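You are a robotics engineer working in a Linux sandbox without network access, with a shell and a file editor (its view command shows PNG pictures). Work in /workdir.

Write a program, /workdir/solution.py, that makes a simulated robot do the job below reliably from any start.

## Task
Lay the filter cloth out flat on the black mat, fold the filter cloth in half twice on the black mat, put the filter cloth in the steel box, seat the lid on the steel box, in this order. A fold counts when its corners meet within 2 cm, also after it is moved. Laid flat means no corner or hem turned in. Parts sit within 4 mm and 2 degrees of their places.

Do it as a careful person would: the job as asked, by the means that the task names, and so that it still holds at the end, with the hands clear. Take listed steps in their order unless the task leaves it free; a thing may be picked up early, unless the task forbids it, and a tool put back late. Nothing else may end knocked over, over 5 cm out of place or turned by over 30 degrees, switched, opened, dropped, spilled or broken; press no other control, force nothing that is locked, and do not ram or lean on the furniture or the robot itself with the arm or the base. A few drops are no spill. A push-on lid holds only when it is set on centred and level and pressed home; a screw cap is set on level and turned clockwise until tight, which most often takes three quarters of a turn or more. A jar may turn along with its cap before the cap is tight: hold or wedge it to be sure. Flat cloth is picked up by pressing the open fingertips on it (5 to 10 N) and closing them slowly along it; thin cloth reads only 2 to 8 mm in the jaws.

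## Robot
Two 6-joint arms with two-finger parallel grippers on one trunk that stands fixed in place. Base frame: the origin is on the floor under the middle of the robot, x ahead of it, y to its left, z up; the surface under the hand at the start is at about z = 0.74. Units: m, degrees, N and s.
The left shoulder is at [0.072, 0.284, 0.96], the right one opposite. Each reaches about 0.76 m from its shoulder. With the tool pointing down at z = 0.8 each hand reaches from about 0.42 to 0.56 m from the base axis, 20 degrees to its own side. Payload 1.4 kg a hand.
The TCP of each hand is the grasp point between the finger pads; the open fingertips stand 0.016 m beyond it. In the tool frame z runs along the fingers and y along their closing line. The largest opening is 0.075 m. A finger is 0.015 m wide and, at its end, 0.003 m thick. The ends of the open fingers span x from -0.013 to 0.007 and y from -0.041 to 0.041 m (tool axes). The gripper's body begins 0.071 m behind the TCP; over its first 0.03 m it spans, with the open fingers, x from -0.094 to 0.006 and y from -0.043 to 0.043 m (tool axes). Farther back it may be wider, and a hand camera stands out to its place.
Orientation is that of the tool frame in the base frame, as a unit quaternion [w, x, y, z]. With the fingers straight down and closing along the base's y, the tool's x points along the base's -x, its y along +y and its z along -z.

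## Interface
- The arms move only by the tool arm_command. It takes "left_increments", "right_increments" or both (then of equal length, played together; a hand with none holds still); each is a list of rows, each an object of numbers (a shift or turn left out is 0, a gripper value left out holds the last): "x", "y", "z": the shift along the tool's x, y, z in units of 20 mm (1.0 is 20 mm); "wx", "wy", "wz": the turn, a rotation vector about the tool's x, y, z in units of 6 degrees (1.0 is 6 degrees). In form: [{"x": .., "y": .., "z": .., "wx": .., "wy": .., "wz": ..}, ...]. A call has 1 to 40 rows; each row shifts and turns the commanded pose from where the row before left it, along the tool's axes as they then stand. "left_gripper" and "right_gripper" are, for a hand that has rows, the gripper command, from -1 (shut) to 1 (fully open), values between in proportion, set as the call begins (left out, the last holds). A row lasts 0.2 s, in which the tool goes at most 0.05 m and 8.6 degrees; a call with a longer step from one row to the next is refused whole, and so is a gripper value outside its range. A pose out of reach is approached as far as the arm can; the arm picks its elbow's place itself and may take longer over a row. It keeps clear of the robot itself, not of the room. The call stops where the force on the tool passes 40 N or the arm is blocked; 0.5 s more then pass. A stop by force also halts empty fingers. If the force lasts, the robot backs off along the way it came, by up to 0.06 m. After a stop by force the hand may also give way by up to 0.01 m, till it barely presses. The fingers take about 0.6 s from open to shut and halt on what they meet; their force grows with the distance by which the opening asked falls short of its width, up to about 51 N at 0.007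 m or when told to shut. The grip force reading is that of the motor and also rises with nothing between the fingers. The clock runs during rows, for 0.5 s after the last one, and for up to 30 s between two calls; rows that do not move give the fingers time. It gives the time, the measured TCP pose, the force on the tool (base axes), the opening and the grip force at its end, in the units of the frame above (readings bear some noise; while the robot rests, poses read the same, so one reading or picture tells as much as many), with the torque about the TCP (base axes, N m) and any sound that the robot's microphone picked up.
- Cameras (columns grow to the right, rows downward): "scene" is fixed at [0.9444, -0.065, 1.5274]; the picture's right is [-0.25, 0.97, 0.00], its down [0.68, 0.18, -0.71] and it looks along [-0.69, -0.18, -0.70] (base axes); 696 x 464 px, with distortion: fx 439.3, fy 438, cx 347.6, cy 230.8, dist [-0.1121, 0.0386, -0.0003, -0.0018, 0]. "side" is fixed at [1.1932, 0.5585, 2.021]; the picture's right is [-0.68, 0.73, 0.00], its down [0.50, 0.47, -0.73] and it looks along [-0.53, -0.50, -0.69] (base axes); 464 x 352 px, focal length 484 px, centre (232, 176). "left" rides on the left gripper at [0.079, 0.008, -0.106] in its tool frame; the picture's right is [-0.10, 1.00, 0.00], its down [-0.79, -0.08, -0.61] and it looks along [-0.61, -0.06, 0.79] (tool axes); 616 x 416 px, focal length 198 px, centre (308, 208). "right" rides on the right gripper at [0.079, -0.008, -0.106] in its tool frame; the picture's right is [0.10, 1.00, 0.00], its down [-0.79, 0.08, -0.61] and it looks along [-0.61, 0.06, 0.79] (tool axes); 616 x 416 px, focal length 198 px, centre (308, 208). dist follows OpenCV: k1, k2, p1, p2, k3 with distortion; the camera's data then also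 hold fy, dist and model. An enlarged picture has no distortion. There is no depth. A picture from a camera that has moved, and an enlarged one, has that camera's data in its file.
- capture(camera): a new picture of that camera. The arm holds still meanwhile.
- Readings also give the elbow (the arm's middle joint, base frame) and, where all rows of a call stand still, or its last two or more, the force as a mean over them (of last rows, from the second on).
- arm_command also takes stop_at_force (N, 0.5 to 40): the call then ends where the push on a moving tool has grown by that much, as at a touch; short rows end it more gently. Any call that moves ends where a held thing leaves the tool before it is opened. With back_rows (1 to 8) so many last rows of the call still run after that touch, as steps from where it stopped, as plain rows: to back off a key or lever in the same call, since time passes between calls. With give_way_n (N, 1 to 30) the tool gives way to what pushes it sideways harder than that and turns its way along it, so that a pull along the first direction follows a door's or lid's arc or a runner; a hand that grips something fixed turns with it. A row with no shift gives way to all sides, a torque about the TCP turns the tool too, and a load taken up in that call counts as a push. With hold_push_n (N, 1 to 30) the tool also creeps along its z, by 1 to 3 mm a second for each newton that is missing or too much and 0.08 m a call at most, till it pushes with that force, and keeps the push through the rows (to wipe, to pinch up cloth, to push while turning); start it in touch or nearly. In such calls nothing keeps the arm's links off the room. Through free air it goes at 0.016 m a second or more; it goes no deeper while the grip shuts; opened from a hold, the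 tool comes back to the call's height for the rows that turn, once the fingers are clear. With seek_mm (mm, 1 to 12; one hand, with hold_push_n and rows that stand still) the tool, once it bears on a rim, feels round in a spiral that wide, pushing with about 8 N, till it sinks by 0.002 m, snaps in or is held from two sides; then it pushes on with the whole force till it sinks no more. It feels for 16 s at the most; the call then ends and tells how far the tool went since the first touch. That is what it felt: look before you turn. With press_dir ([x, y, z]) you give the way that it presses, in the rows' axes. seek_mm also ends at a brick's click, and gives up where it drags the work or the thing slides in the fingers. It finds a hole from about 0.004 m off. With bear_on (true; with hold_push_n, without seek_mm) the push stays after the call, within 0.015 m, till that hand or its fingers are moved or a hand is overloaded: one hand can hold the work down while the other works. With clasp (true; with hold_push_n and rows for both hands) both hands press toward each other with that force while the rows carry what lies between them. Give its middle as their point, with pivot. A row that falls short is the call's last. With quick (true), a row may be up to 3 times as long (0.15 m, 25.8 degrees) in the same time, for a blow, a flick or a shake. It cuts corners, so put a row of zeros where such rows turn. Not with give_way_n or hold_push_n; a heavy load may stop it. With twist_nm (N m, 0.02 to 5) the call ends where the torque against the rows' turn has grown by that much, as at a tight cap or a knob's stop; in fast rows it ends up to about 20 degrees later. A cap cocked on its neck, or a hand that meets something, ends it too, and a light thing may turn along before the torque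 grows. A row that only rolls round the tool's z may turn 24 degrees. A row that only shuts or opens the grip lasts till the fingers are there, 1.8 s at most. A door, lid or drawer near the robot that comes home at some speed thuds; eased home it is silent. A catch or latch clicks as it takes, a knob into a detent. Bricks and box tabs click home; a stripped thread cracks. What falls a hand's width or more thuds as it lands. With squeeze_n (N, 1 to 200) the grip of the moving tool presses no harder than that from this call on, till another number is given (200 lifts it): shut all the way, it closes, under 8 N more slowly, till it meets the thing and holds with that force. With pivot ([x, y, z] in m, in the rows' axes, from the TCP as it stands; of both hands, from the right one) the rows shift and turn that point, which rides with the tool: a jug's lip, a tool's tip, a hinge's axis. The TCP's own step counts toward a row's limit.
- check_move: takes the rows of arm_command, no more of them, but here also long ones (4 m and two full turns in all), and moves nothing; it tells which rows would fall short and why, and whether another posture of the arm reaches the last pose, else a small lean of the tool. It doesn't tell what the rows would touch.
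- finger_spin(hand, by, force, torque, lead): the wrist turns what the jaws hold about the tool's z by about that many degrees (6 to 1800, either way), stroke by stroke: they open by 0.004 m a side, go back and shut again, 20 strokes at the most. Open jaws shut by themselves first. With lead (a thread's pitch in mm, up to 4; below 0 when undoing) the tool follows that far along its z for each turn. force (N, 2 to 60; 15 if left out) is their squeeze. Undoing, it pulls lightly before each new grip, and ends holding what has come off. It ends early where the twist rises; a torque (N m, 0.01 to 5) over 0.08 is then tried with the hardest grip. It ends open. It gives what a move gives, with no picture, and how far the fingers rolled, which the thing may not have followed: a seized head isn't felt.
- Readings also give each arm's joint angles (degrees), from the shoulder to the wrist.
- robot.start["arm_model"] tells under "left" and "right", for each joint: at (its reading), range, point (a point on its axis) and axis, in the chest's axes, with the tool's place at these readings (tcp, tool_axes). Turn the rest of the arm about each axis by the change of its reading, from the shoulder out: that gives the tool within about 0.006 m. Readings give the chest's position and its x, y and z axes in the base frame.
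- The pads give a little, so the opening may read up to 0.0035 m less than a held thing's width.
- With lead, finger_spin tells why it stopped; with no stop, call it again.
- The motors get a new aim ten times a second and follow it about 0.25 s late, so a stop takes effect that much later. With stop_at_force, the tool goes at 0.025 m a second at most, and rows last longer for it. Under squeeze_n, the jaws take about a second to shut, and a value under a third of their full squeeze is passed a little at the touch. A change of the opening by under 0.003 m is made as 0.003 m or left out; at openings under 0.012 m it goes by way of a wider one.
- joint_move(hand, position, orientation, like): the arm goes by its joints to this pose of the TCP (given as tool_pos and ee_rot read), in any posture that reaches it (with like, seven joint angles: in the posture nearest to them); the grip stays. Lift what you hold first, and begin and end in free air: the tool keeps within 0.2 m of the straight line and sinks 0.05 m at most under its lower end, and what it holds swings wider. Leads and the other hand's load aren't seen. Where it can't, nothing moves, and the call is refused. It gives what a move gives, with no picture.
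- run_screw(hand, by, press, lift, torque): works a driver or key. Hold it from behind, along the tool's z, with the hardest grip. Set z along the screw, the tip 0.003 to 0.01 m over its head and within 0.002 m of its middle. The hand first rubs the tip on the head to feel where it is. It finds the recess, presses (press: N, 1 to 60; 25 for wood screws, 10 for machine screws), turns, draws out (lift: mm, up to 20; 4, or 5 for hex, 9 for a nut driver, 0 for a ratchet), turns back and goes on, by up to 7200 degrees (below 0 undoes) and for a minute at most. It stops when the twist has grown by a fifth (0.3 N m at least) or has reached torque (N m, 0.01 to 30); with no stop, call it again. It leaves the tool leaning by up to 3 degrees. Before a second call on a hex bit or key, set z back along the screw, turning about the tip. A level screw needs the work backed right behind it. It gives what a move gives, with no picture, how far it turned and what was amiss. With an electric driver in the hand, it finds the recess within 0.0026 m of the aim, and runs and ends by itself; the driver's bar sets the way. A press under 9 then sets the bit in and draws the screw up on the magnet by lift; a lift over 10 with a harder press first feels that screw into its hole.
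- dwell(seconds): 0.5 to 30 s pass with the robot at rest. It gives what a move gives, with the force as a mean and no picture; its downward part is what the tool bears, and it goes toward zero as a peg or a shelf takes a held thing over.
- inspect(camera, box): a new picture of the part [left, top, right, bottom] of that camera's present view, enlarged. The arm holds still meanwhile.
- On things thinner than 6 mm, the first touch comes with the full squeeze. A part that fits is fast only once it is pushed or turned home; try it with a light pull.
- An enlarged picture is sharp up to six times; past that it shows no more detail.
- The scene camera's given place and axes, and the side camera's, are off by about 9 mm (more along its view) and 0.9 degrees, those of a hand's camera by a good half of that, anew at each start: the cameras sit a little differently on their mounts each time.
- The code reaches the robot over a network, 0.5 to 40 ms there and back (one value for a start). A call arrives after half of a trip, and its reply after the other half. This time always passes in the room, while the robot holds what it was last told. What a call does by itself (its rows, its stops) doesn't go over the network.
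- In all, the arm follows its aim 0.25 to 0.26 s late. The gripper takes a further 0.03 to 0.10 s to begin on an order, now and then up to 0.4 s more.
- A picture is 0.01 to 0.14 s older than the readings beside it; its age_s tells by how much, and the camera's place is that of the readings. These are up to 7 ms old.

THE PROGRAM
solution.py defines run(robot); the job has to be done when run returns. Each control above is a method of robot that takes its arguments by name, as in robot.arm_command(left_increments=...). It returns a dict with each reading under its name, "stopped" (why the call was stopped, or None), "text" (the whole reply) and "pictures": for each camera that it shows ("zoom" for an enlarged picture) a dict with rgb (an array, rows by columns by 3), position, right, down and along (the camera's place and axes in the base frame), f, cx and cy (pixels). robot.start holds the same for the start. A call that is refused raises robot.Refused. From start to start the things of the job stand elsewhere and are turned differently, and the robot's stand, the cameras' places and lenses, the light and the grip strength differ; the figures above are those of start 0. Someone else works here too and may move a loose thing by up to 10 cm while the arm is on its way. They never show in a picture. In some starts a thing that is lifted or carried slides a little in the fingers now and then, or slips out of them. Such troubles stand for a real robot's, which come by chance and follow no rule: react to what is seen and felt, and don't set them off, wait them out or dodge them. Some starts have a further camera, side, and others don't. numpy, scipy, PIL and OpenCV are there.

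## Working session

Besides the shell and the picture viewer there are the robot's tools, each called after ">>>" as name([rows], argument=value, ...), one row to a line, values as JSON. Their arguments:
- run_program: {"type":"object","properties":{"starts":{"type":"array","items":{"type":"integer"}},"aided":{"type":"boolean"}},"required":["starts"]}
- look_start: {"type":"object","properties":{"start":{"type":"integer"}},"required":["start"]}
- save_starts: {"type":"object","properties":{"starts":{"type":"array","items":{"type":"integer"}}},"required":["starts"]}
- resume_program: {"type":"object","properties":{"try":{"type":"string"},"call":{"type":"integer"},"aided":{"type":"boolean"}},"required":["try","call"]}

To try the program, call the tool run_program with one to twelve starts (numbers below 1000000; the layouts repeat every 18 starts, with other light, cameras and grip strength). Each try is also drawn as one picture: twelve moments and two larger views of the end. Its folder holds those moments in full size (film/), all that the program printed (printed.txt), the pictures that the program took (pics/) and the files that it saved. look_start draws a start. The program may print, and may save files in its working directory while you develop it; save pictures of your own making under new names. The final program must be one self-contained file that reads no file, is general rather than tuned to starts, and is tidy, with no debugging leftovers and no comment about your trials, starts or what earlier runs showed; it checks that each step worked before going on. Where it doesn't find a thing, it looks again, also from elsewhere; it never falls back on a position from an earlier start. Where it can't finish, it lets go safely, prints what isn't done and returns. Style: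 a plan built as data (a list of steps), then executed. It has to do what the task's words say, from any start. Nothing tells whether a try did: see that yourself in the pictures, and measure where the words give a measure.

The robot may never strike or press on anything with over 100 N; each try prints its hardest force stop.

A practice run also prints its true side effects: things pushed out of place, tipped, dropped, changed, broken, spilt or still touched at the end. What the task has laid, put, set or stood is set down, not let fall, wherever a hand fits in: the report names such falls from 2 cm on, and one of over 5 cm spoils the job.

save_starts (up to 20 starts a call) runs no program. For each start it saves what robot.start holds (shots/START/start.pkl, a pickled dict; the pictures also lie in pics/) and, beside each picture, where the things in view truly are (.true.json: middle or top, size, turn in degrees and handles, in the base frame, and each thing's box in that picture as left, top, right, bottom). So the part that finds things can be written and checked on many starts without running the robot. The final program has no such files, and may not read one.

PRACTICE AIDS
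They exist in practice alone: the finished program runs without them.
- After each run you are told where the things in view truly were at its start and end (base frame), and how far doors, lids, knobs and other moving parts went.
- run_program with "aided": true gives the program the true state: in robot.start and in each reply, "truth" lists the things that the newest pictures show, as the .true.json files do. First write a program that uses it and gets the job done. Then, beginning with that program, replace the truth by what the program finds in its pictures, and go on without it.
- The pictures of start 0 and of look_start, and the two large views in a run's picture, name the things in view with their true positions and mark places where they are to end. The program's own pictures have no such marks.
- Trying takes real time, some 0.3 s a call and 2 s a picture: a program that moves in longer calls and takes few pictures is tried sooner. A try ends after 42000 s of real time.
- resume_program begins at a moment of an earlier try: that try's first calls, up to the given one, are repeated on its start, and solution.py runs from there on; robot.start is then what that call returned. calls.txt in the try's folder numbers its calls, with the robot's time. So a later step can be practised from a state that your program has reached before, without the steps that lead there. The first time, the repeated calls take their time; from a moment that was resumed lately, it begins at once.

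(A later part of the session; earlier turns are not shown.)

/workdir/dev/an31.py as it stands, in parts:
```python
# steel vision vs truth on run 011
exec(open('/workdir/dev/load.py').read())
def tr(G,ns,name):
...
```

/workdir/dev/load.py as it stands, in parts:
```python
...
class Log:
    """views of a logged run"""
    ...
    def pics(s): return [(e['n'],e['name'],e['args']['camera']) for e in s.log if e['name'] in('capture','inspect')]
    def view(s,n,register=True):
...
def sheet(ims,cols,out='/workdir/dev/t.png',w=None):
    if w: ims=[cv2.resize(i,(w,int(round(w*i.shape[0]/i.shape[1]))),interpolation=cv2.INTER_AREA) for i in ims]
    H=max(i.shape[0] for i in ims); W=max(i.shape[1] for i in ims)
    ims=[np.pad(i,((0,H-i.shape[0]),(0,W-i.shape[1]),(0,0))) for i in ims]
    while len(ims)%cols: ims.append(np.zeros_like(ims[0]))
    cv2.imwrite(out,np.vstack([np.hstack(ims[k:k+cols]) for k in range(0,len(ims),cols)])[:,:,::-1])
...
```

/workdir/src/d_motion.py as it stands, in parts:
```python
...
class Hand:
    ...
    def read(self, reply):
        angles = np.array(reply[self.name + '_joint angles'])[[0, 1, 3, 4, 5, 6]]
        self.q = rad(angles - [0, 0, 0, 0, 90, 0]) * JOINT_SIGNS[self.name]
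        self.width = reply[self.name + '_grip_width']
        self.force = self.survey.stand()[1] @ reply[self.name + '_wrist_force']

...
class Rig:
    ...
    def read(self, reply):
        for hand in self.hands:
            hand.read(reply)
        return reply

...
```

View /workdir/dev/t1.png

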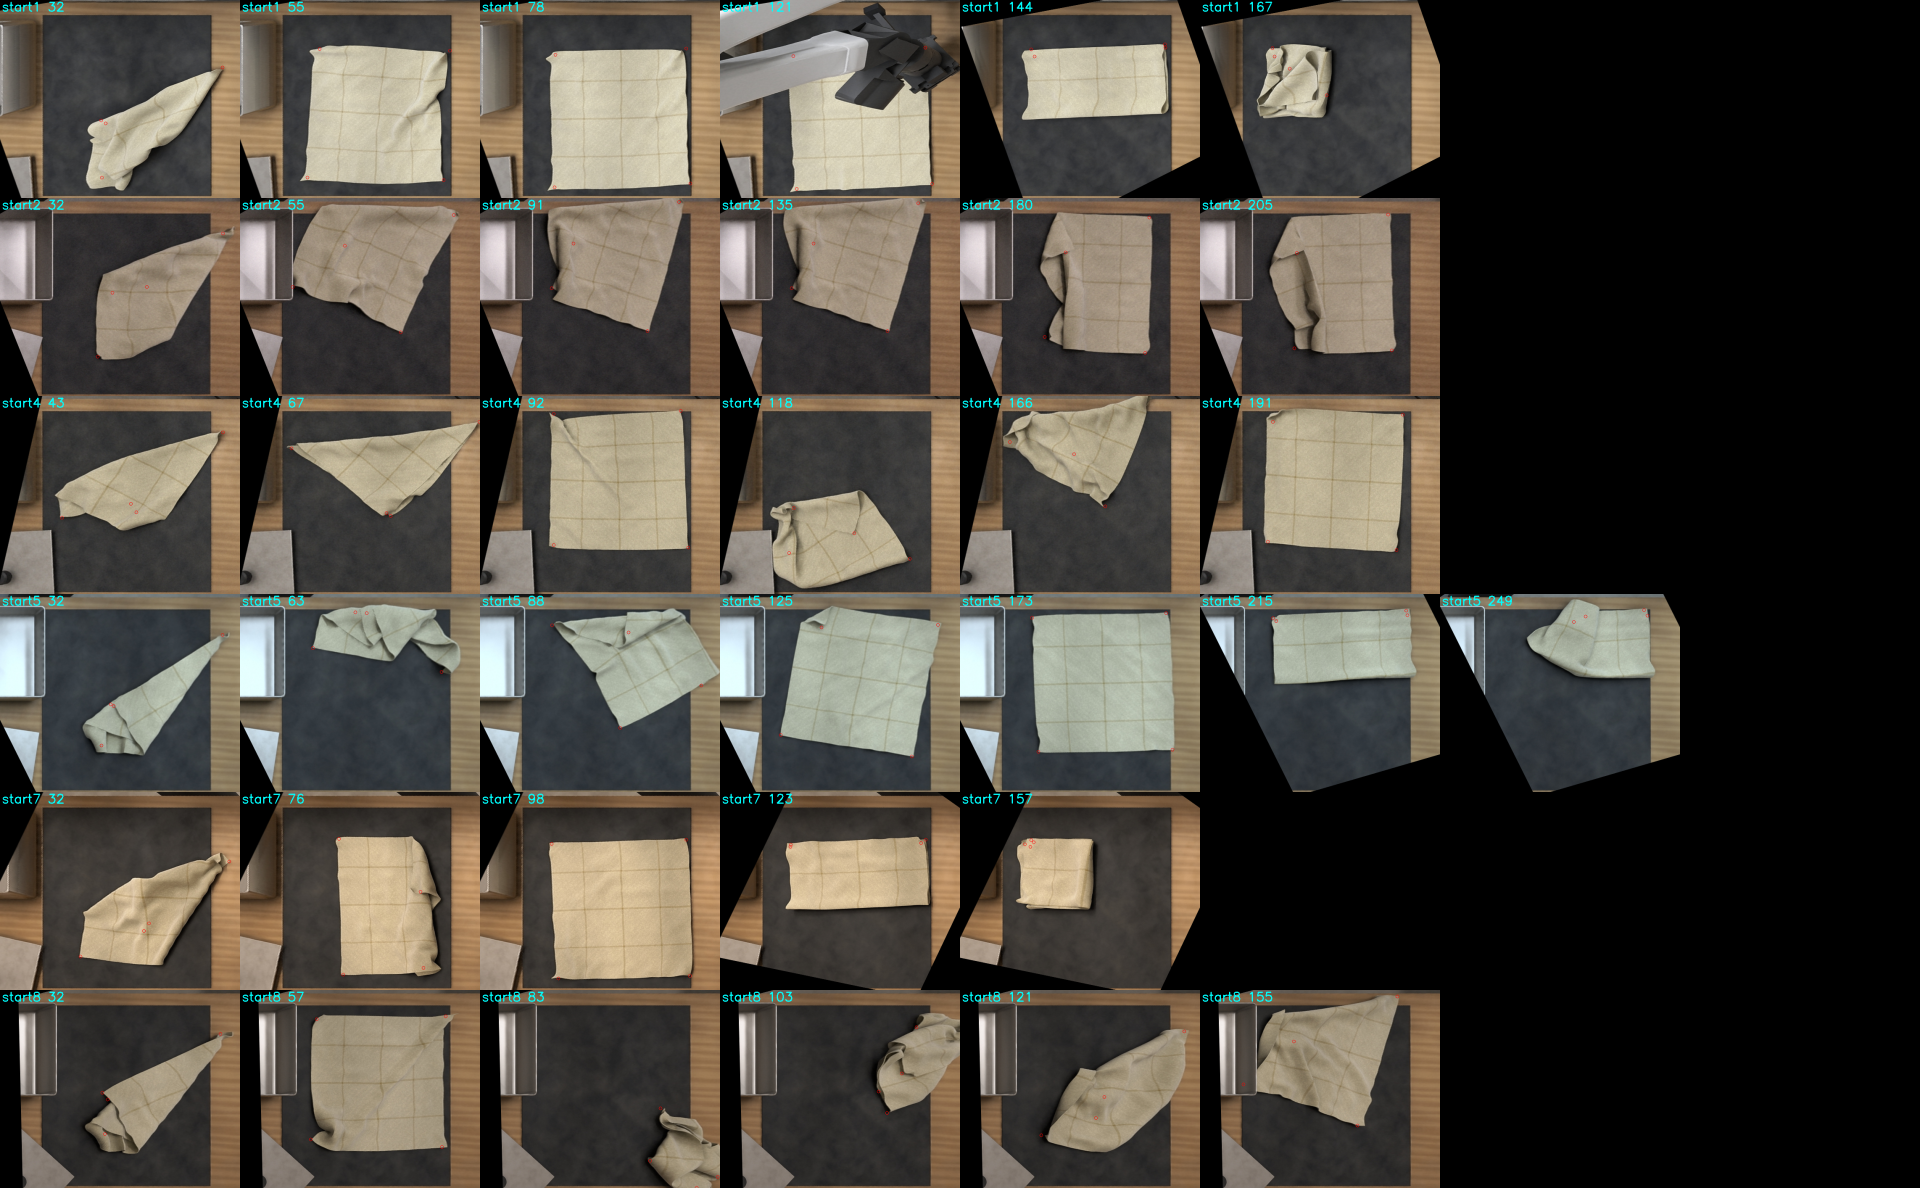

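View /workdir/dev/t2.png

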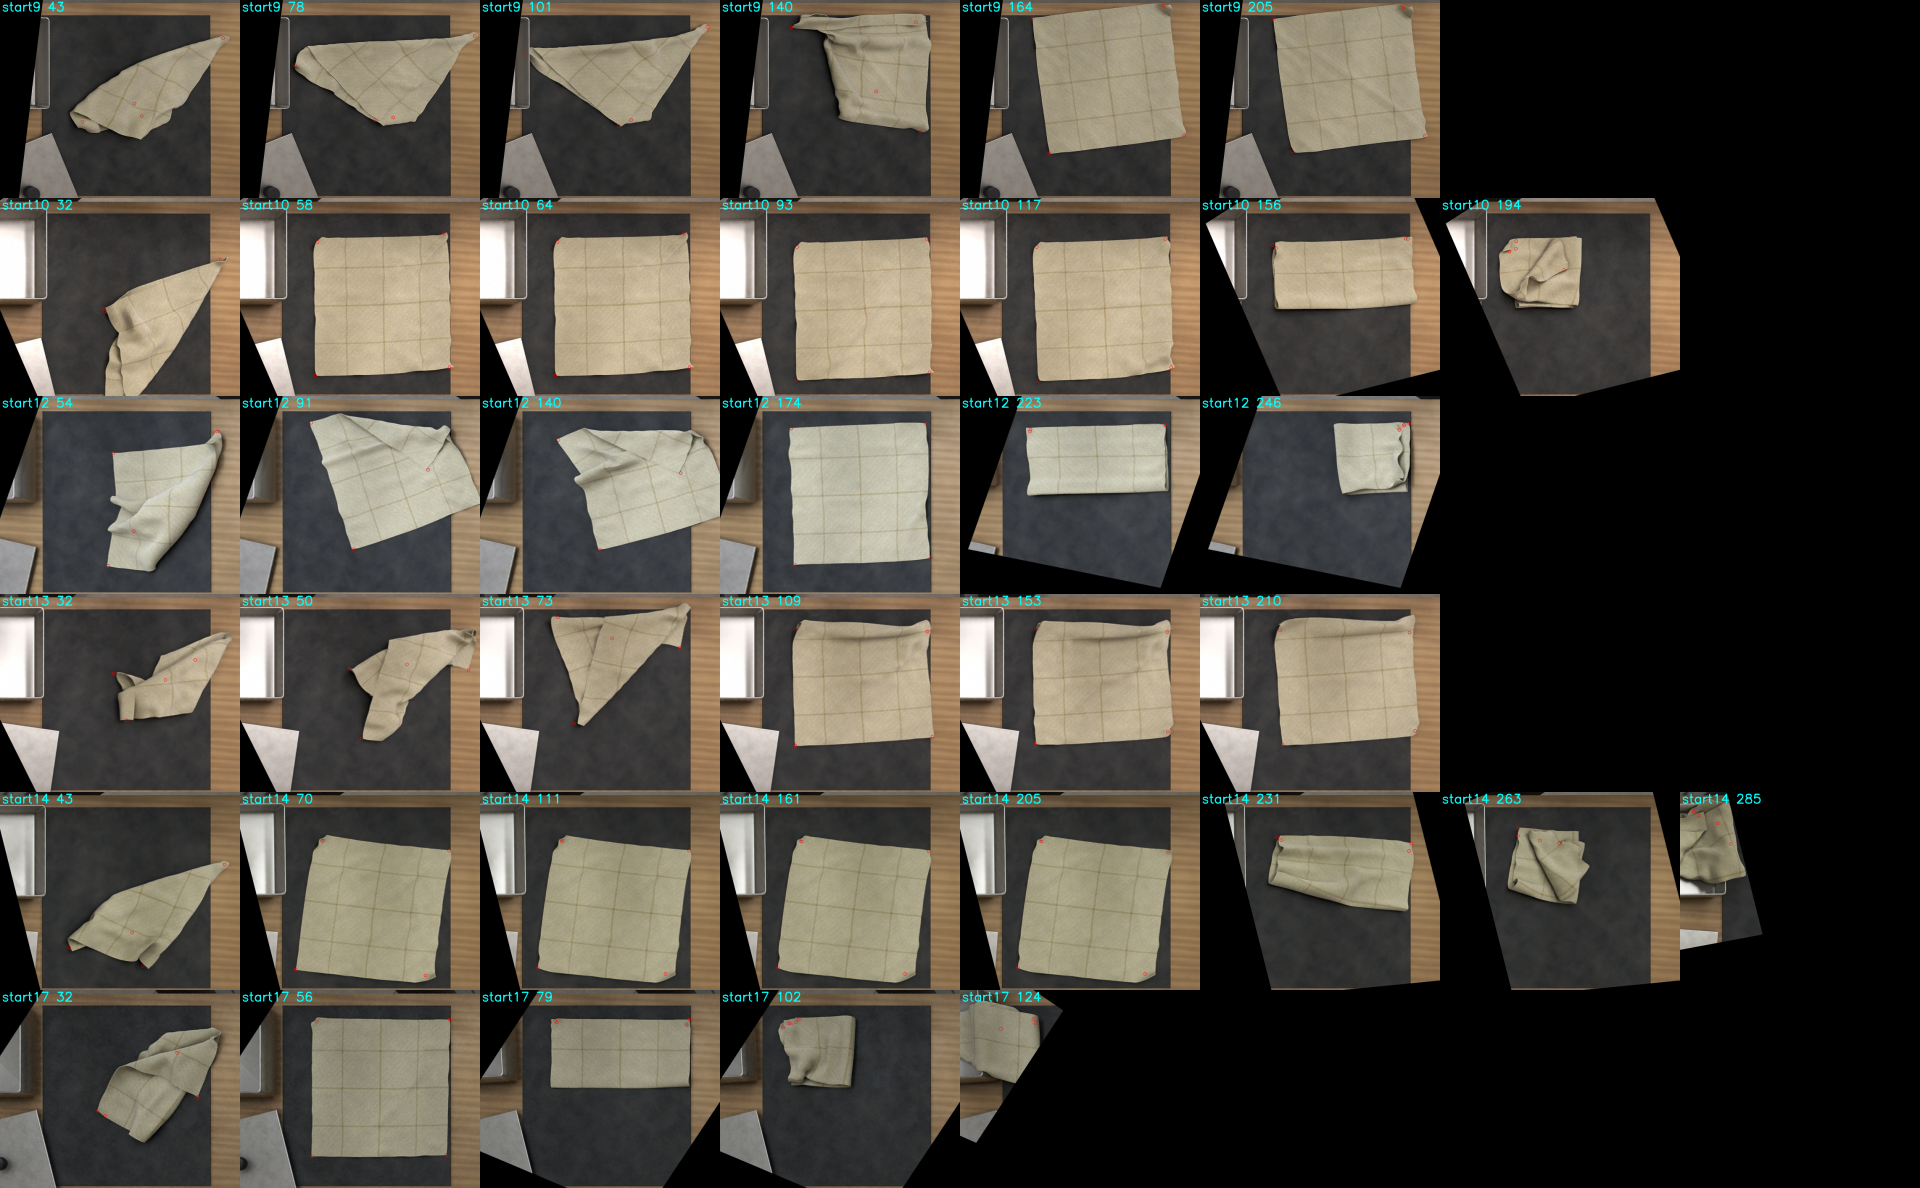

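```bash
cd /workdir && for r in runs/011_start*; do echo $r; grep -E "\] (tilt|end|meant)" $r/notes.txt | cut -c1-170; done; cat dev/an31.py; python3 - <<'P'
exec(open('/workdir/dev/load.py').read())
ims=[]
for r in (0,1,3,4,8,9,11,12):
    G=Log(f'011_start{r}'); P=G.pics()[-4:]
    for n,k,c in (P[0],P[-1]):
        v=G.view(n); im=cv2.resize(v.rgb,(480,324),interpolation=cv2.INTER_AREA); cv2.putText(im,f'{r} {n} {c}',(4,16),0,.55,(0,255,255),2); ims.append(im)
sheet(ims,4)
P
```

```text
runs/011_start0
[27 29s] tilt 0.000 yaw -13.000
[44 44s] meant error [0, 0]
[65 61s] end lid [119, -238, 759] 59.000 tilt 1 [0.74, 0.777] box [-100, -317, 765] -135.000 tip [-85, -339, 1079] [-1.0, -2.0, -4.0] 0.060
runs/011_start1
[27 25s] tilt 30.000 yaw -4.000
[45 41s] meant error [2, 0]
[60 52s] end lid [-90, -319, 801] 180.000 tilt 0 [0.784, 0.818] box [-100, -317, 765] -90.000 tip [-144, -300, 1074] [-0.0, -2.0, -2.0] 0.060
runs/011_start11
[27 24s] tilt 6.000 yaw -12.000
[49 42s] meant error [0, -6]
[64 53s] end lid [-96, -325, 804] -90.000 tilt 2 [0.784, 0.824] box [-100, -317, 765] -90.000 tip [-119, -315, 1075] [-0.0, -1.0, -4.0] 0.060
runs/011_start12
[27 26s] tilt 30.000 yaw 13.000
[45 42s] meant error [0, 0]
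[60 61s] end lid [229, -347, 757] -13.000 tilt 0 [0.74, 0.774] box [-100, -317, 765] -90.000 tip [64, -486, 1007] [-6.0, 2.0, -2.0] 0.059
runs/011_start3
[27 26s] tilt 38.000 yaw 28.000
[44 41s] meant error [6, 0]
[59 53s] end lid [-110, -317, 801] 0.000 tilt 0 [0.784, 0.818] box [-121, -317, 765] -90.000 tip [-240, -286, 1073] [-0.0, -2.0, -3.0] 0.060
runs/011_start4
[27 26s] tilt 38.000 yaw -3.000
[45 42s] meant error [3, 3]
[60 54s] end lid [-103, -321, 801] -4.000 tilt 0 [0.784, 0.818] box [-115, -320, 765] -94.000 tip [-238, -288, 1075] [-1.0, -1.0, -4.0] 0.060
runs/011_start8
[27 25s] tilt 34.000 yaw 42.000
[45 42s] meant error [0, 4]
[66 64s] end lid [165, -214, 758] -130.000 tilt 1 [0.74, 0.777] box [-100, -317, 765] -90.000 tip [-148, -291, 1091] [-2.0, -1.0, -4.0] 0.060
runs/011_start9
[27 22s] tilt 46.000 yaw -22.000
[44 38s] meant error [6, 0]
[59 50s] end lid [-101, -324, 801] -83.000 tilt 0 [0.784, 0.818] box [-113, -324, 765] -83.000 tip [-235, -327, 1074] [-1.0, 2.0, -3.0] 0.060
# steel vision vs truth on run 011
exec(open('/workdir/dev/load.py').read())
def tr(G,ns,name):
    t=next((t for n in ns for t in [G.truth(n,name)] if t),None); m=G.D['extra']['mat']
    return Square(G.to_mat(t['centre']),rad(t['yaw']-m['yaw']),.1),t
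def show(s,T): return 'None' if s is None else f'{((s.middle-T.middle)*1e3).round(1)} {np.degrees(wrap(s.yaw-T.yaw,np.pi/2)):.1f}d sz{s.size*1e3:.1f} su{s.support:.2f} sc{s.score:.1f}'
if __name__=='__main__':
  for run in sys.argv[1:]:
    G=Log(run); P=[p[0] for p in G.pics()]; V={i:G.view(P[i]) for i in (9,10,11,12,13,14,15,16,17)}
    lid,_=tr(G,P[9:12],'steel lid'); box,_=tr(G,P[9:15],'steel box'); t0=time.time()
    print(run[4:],'lid',' | '.join(show(find_lid([V[i] for i in I],LID_ON_TABLE),lid) for I in ((9,),(10,),(11,),(12,),(9,10,15))))
    print('       box',' | '.join(show(find_box([V[i] for i in I]),box) for I in ((9,),(10,),(13,),(14,),(9,10,15))),round(time.time()-t0,1))
```

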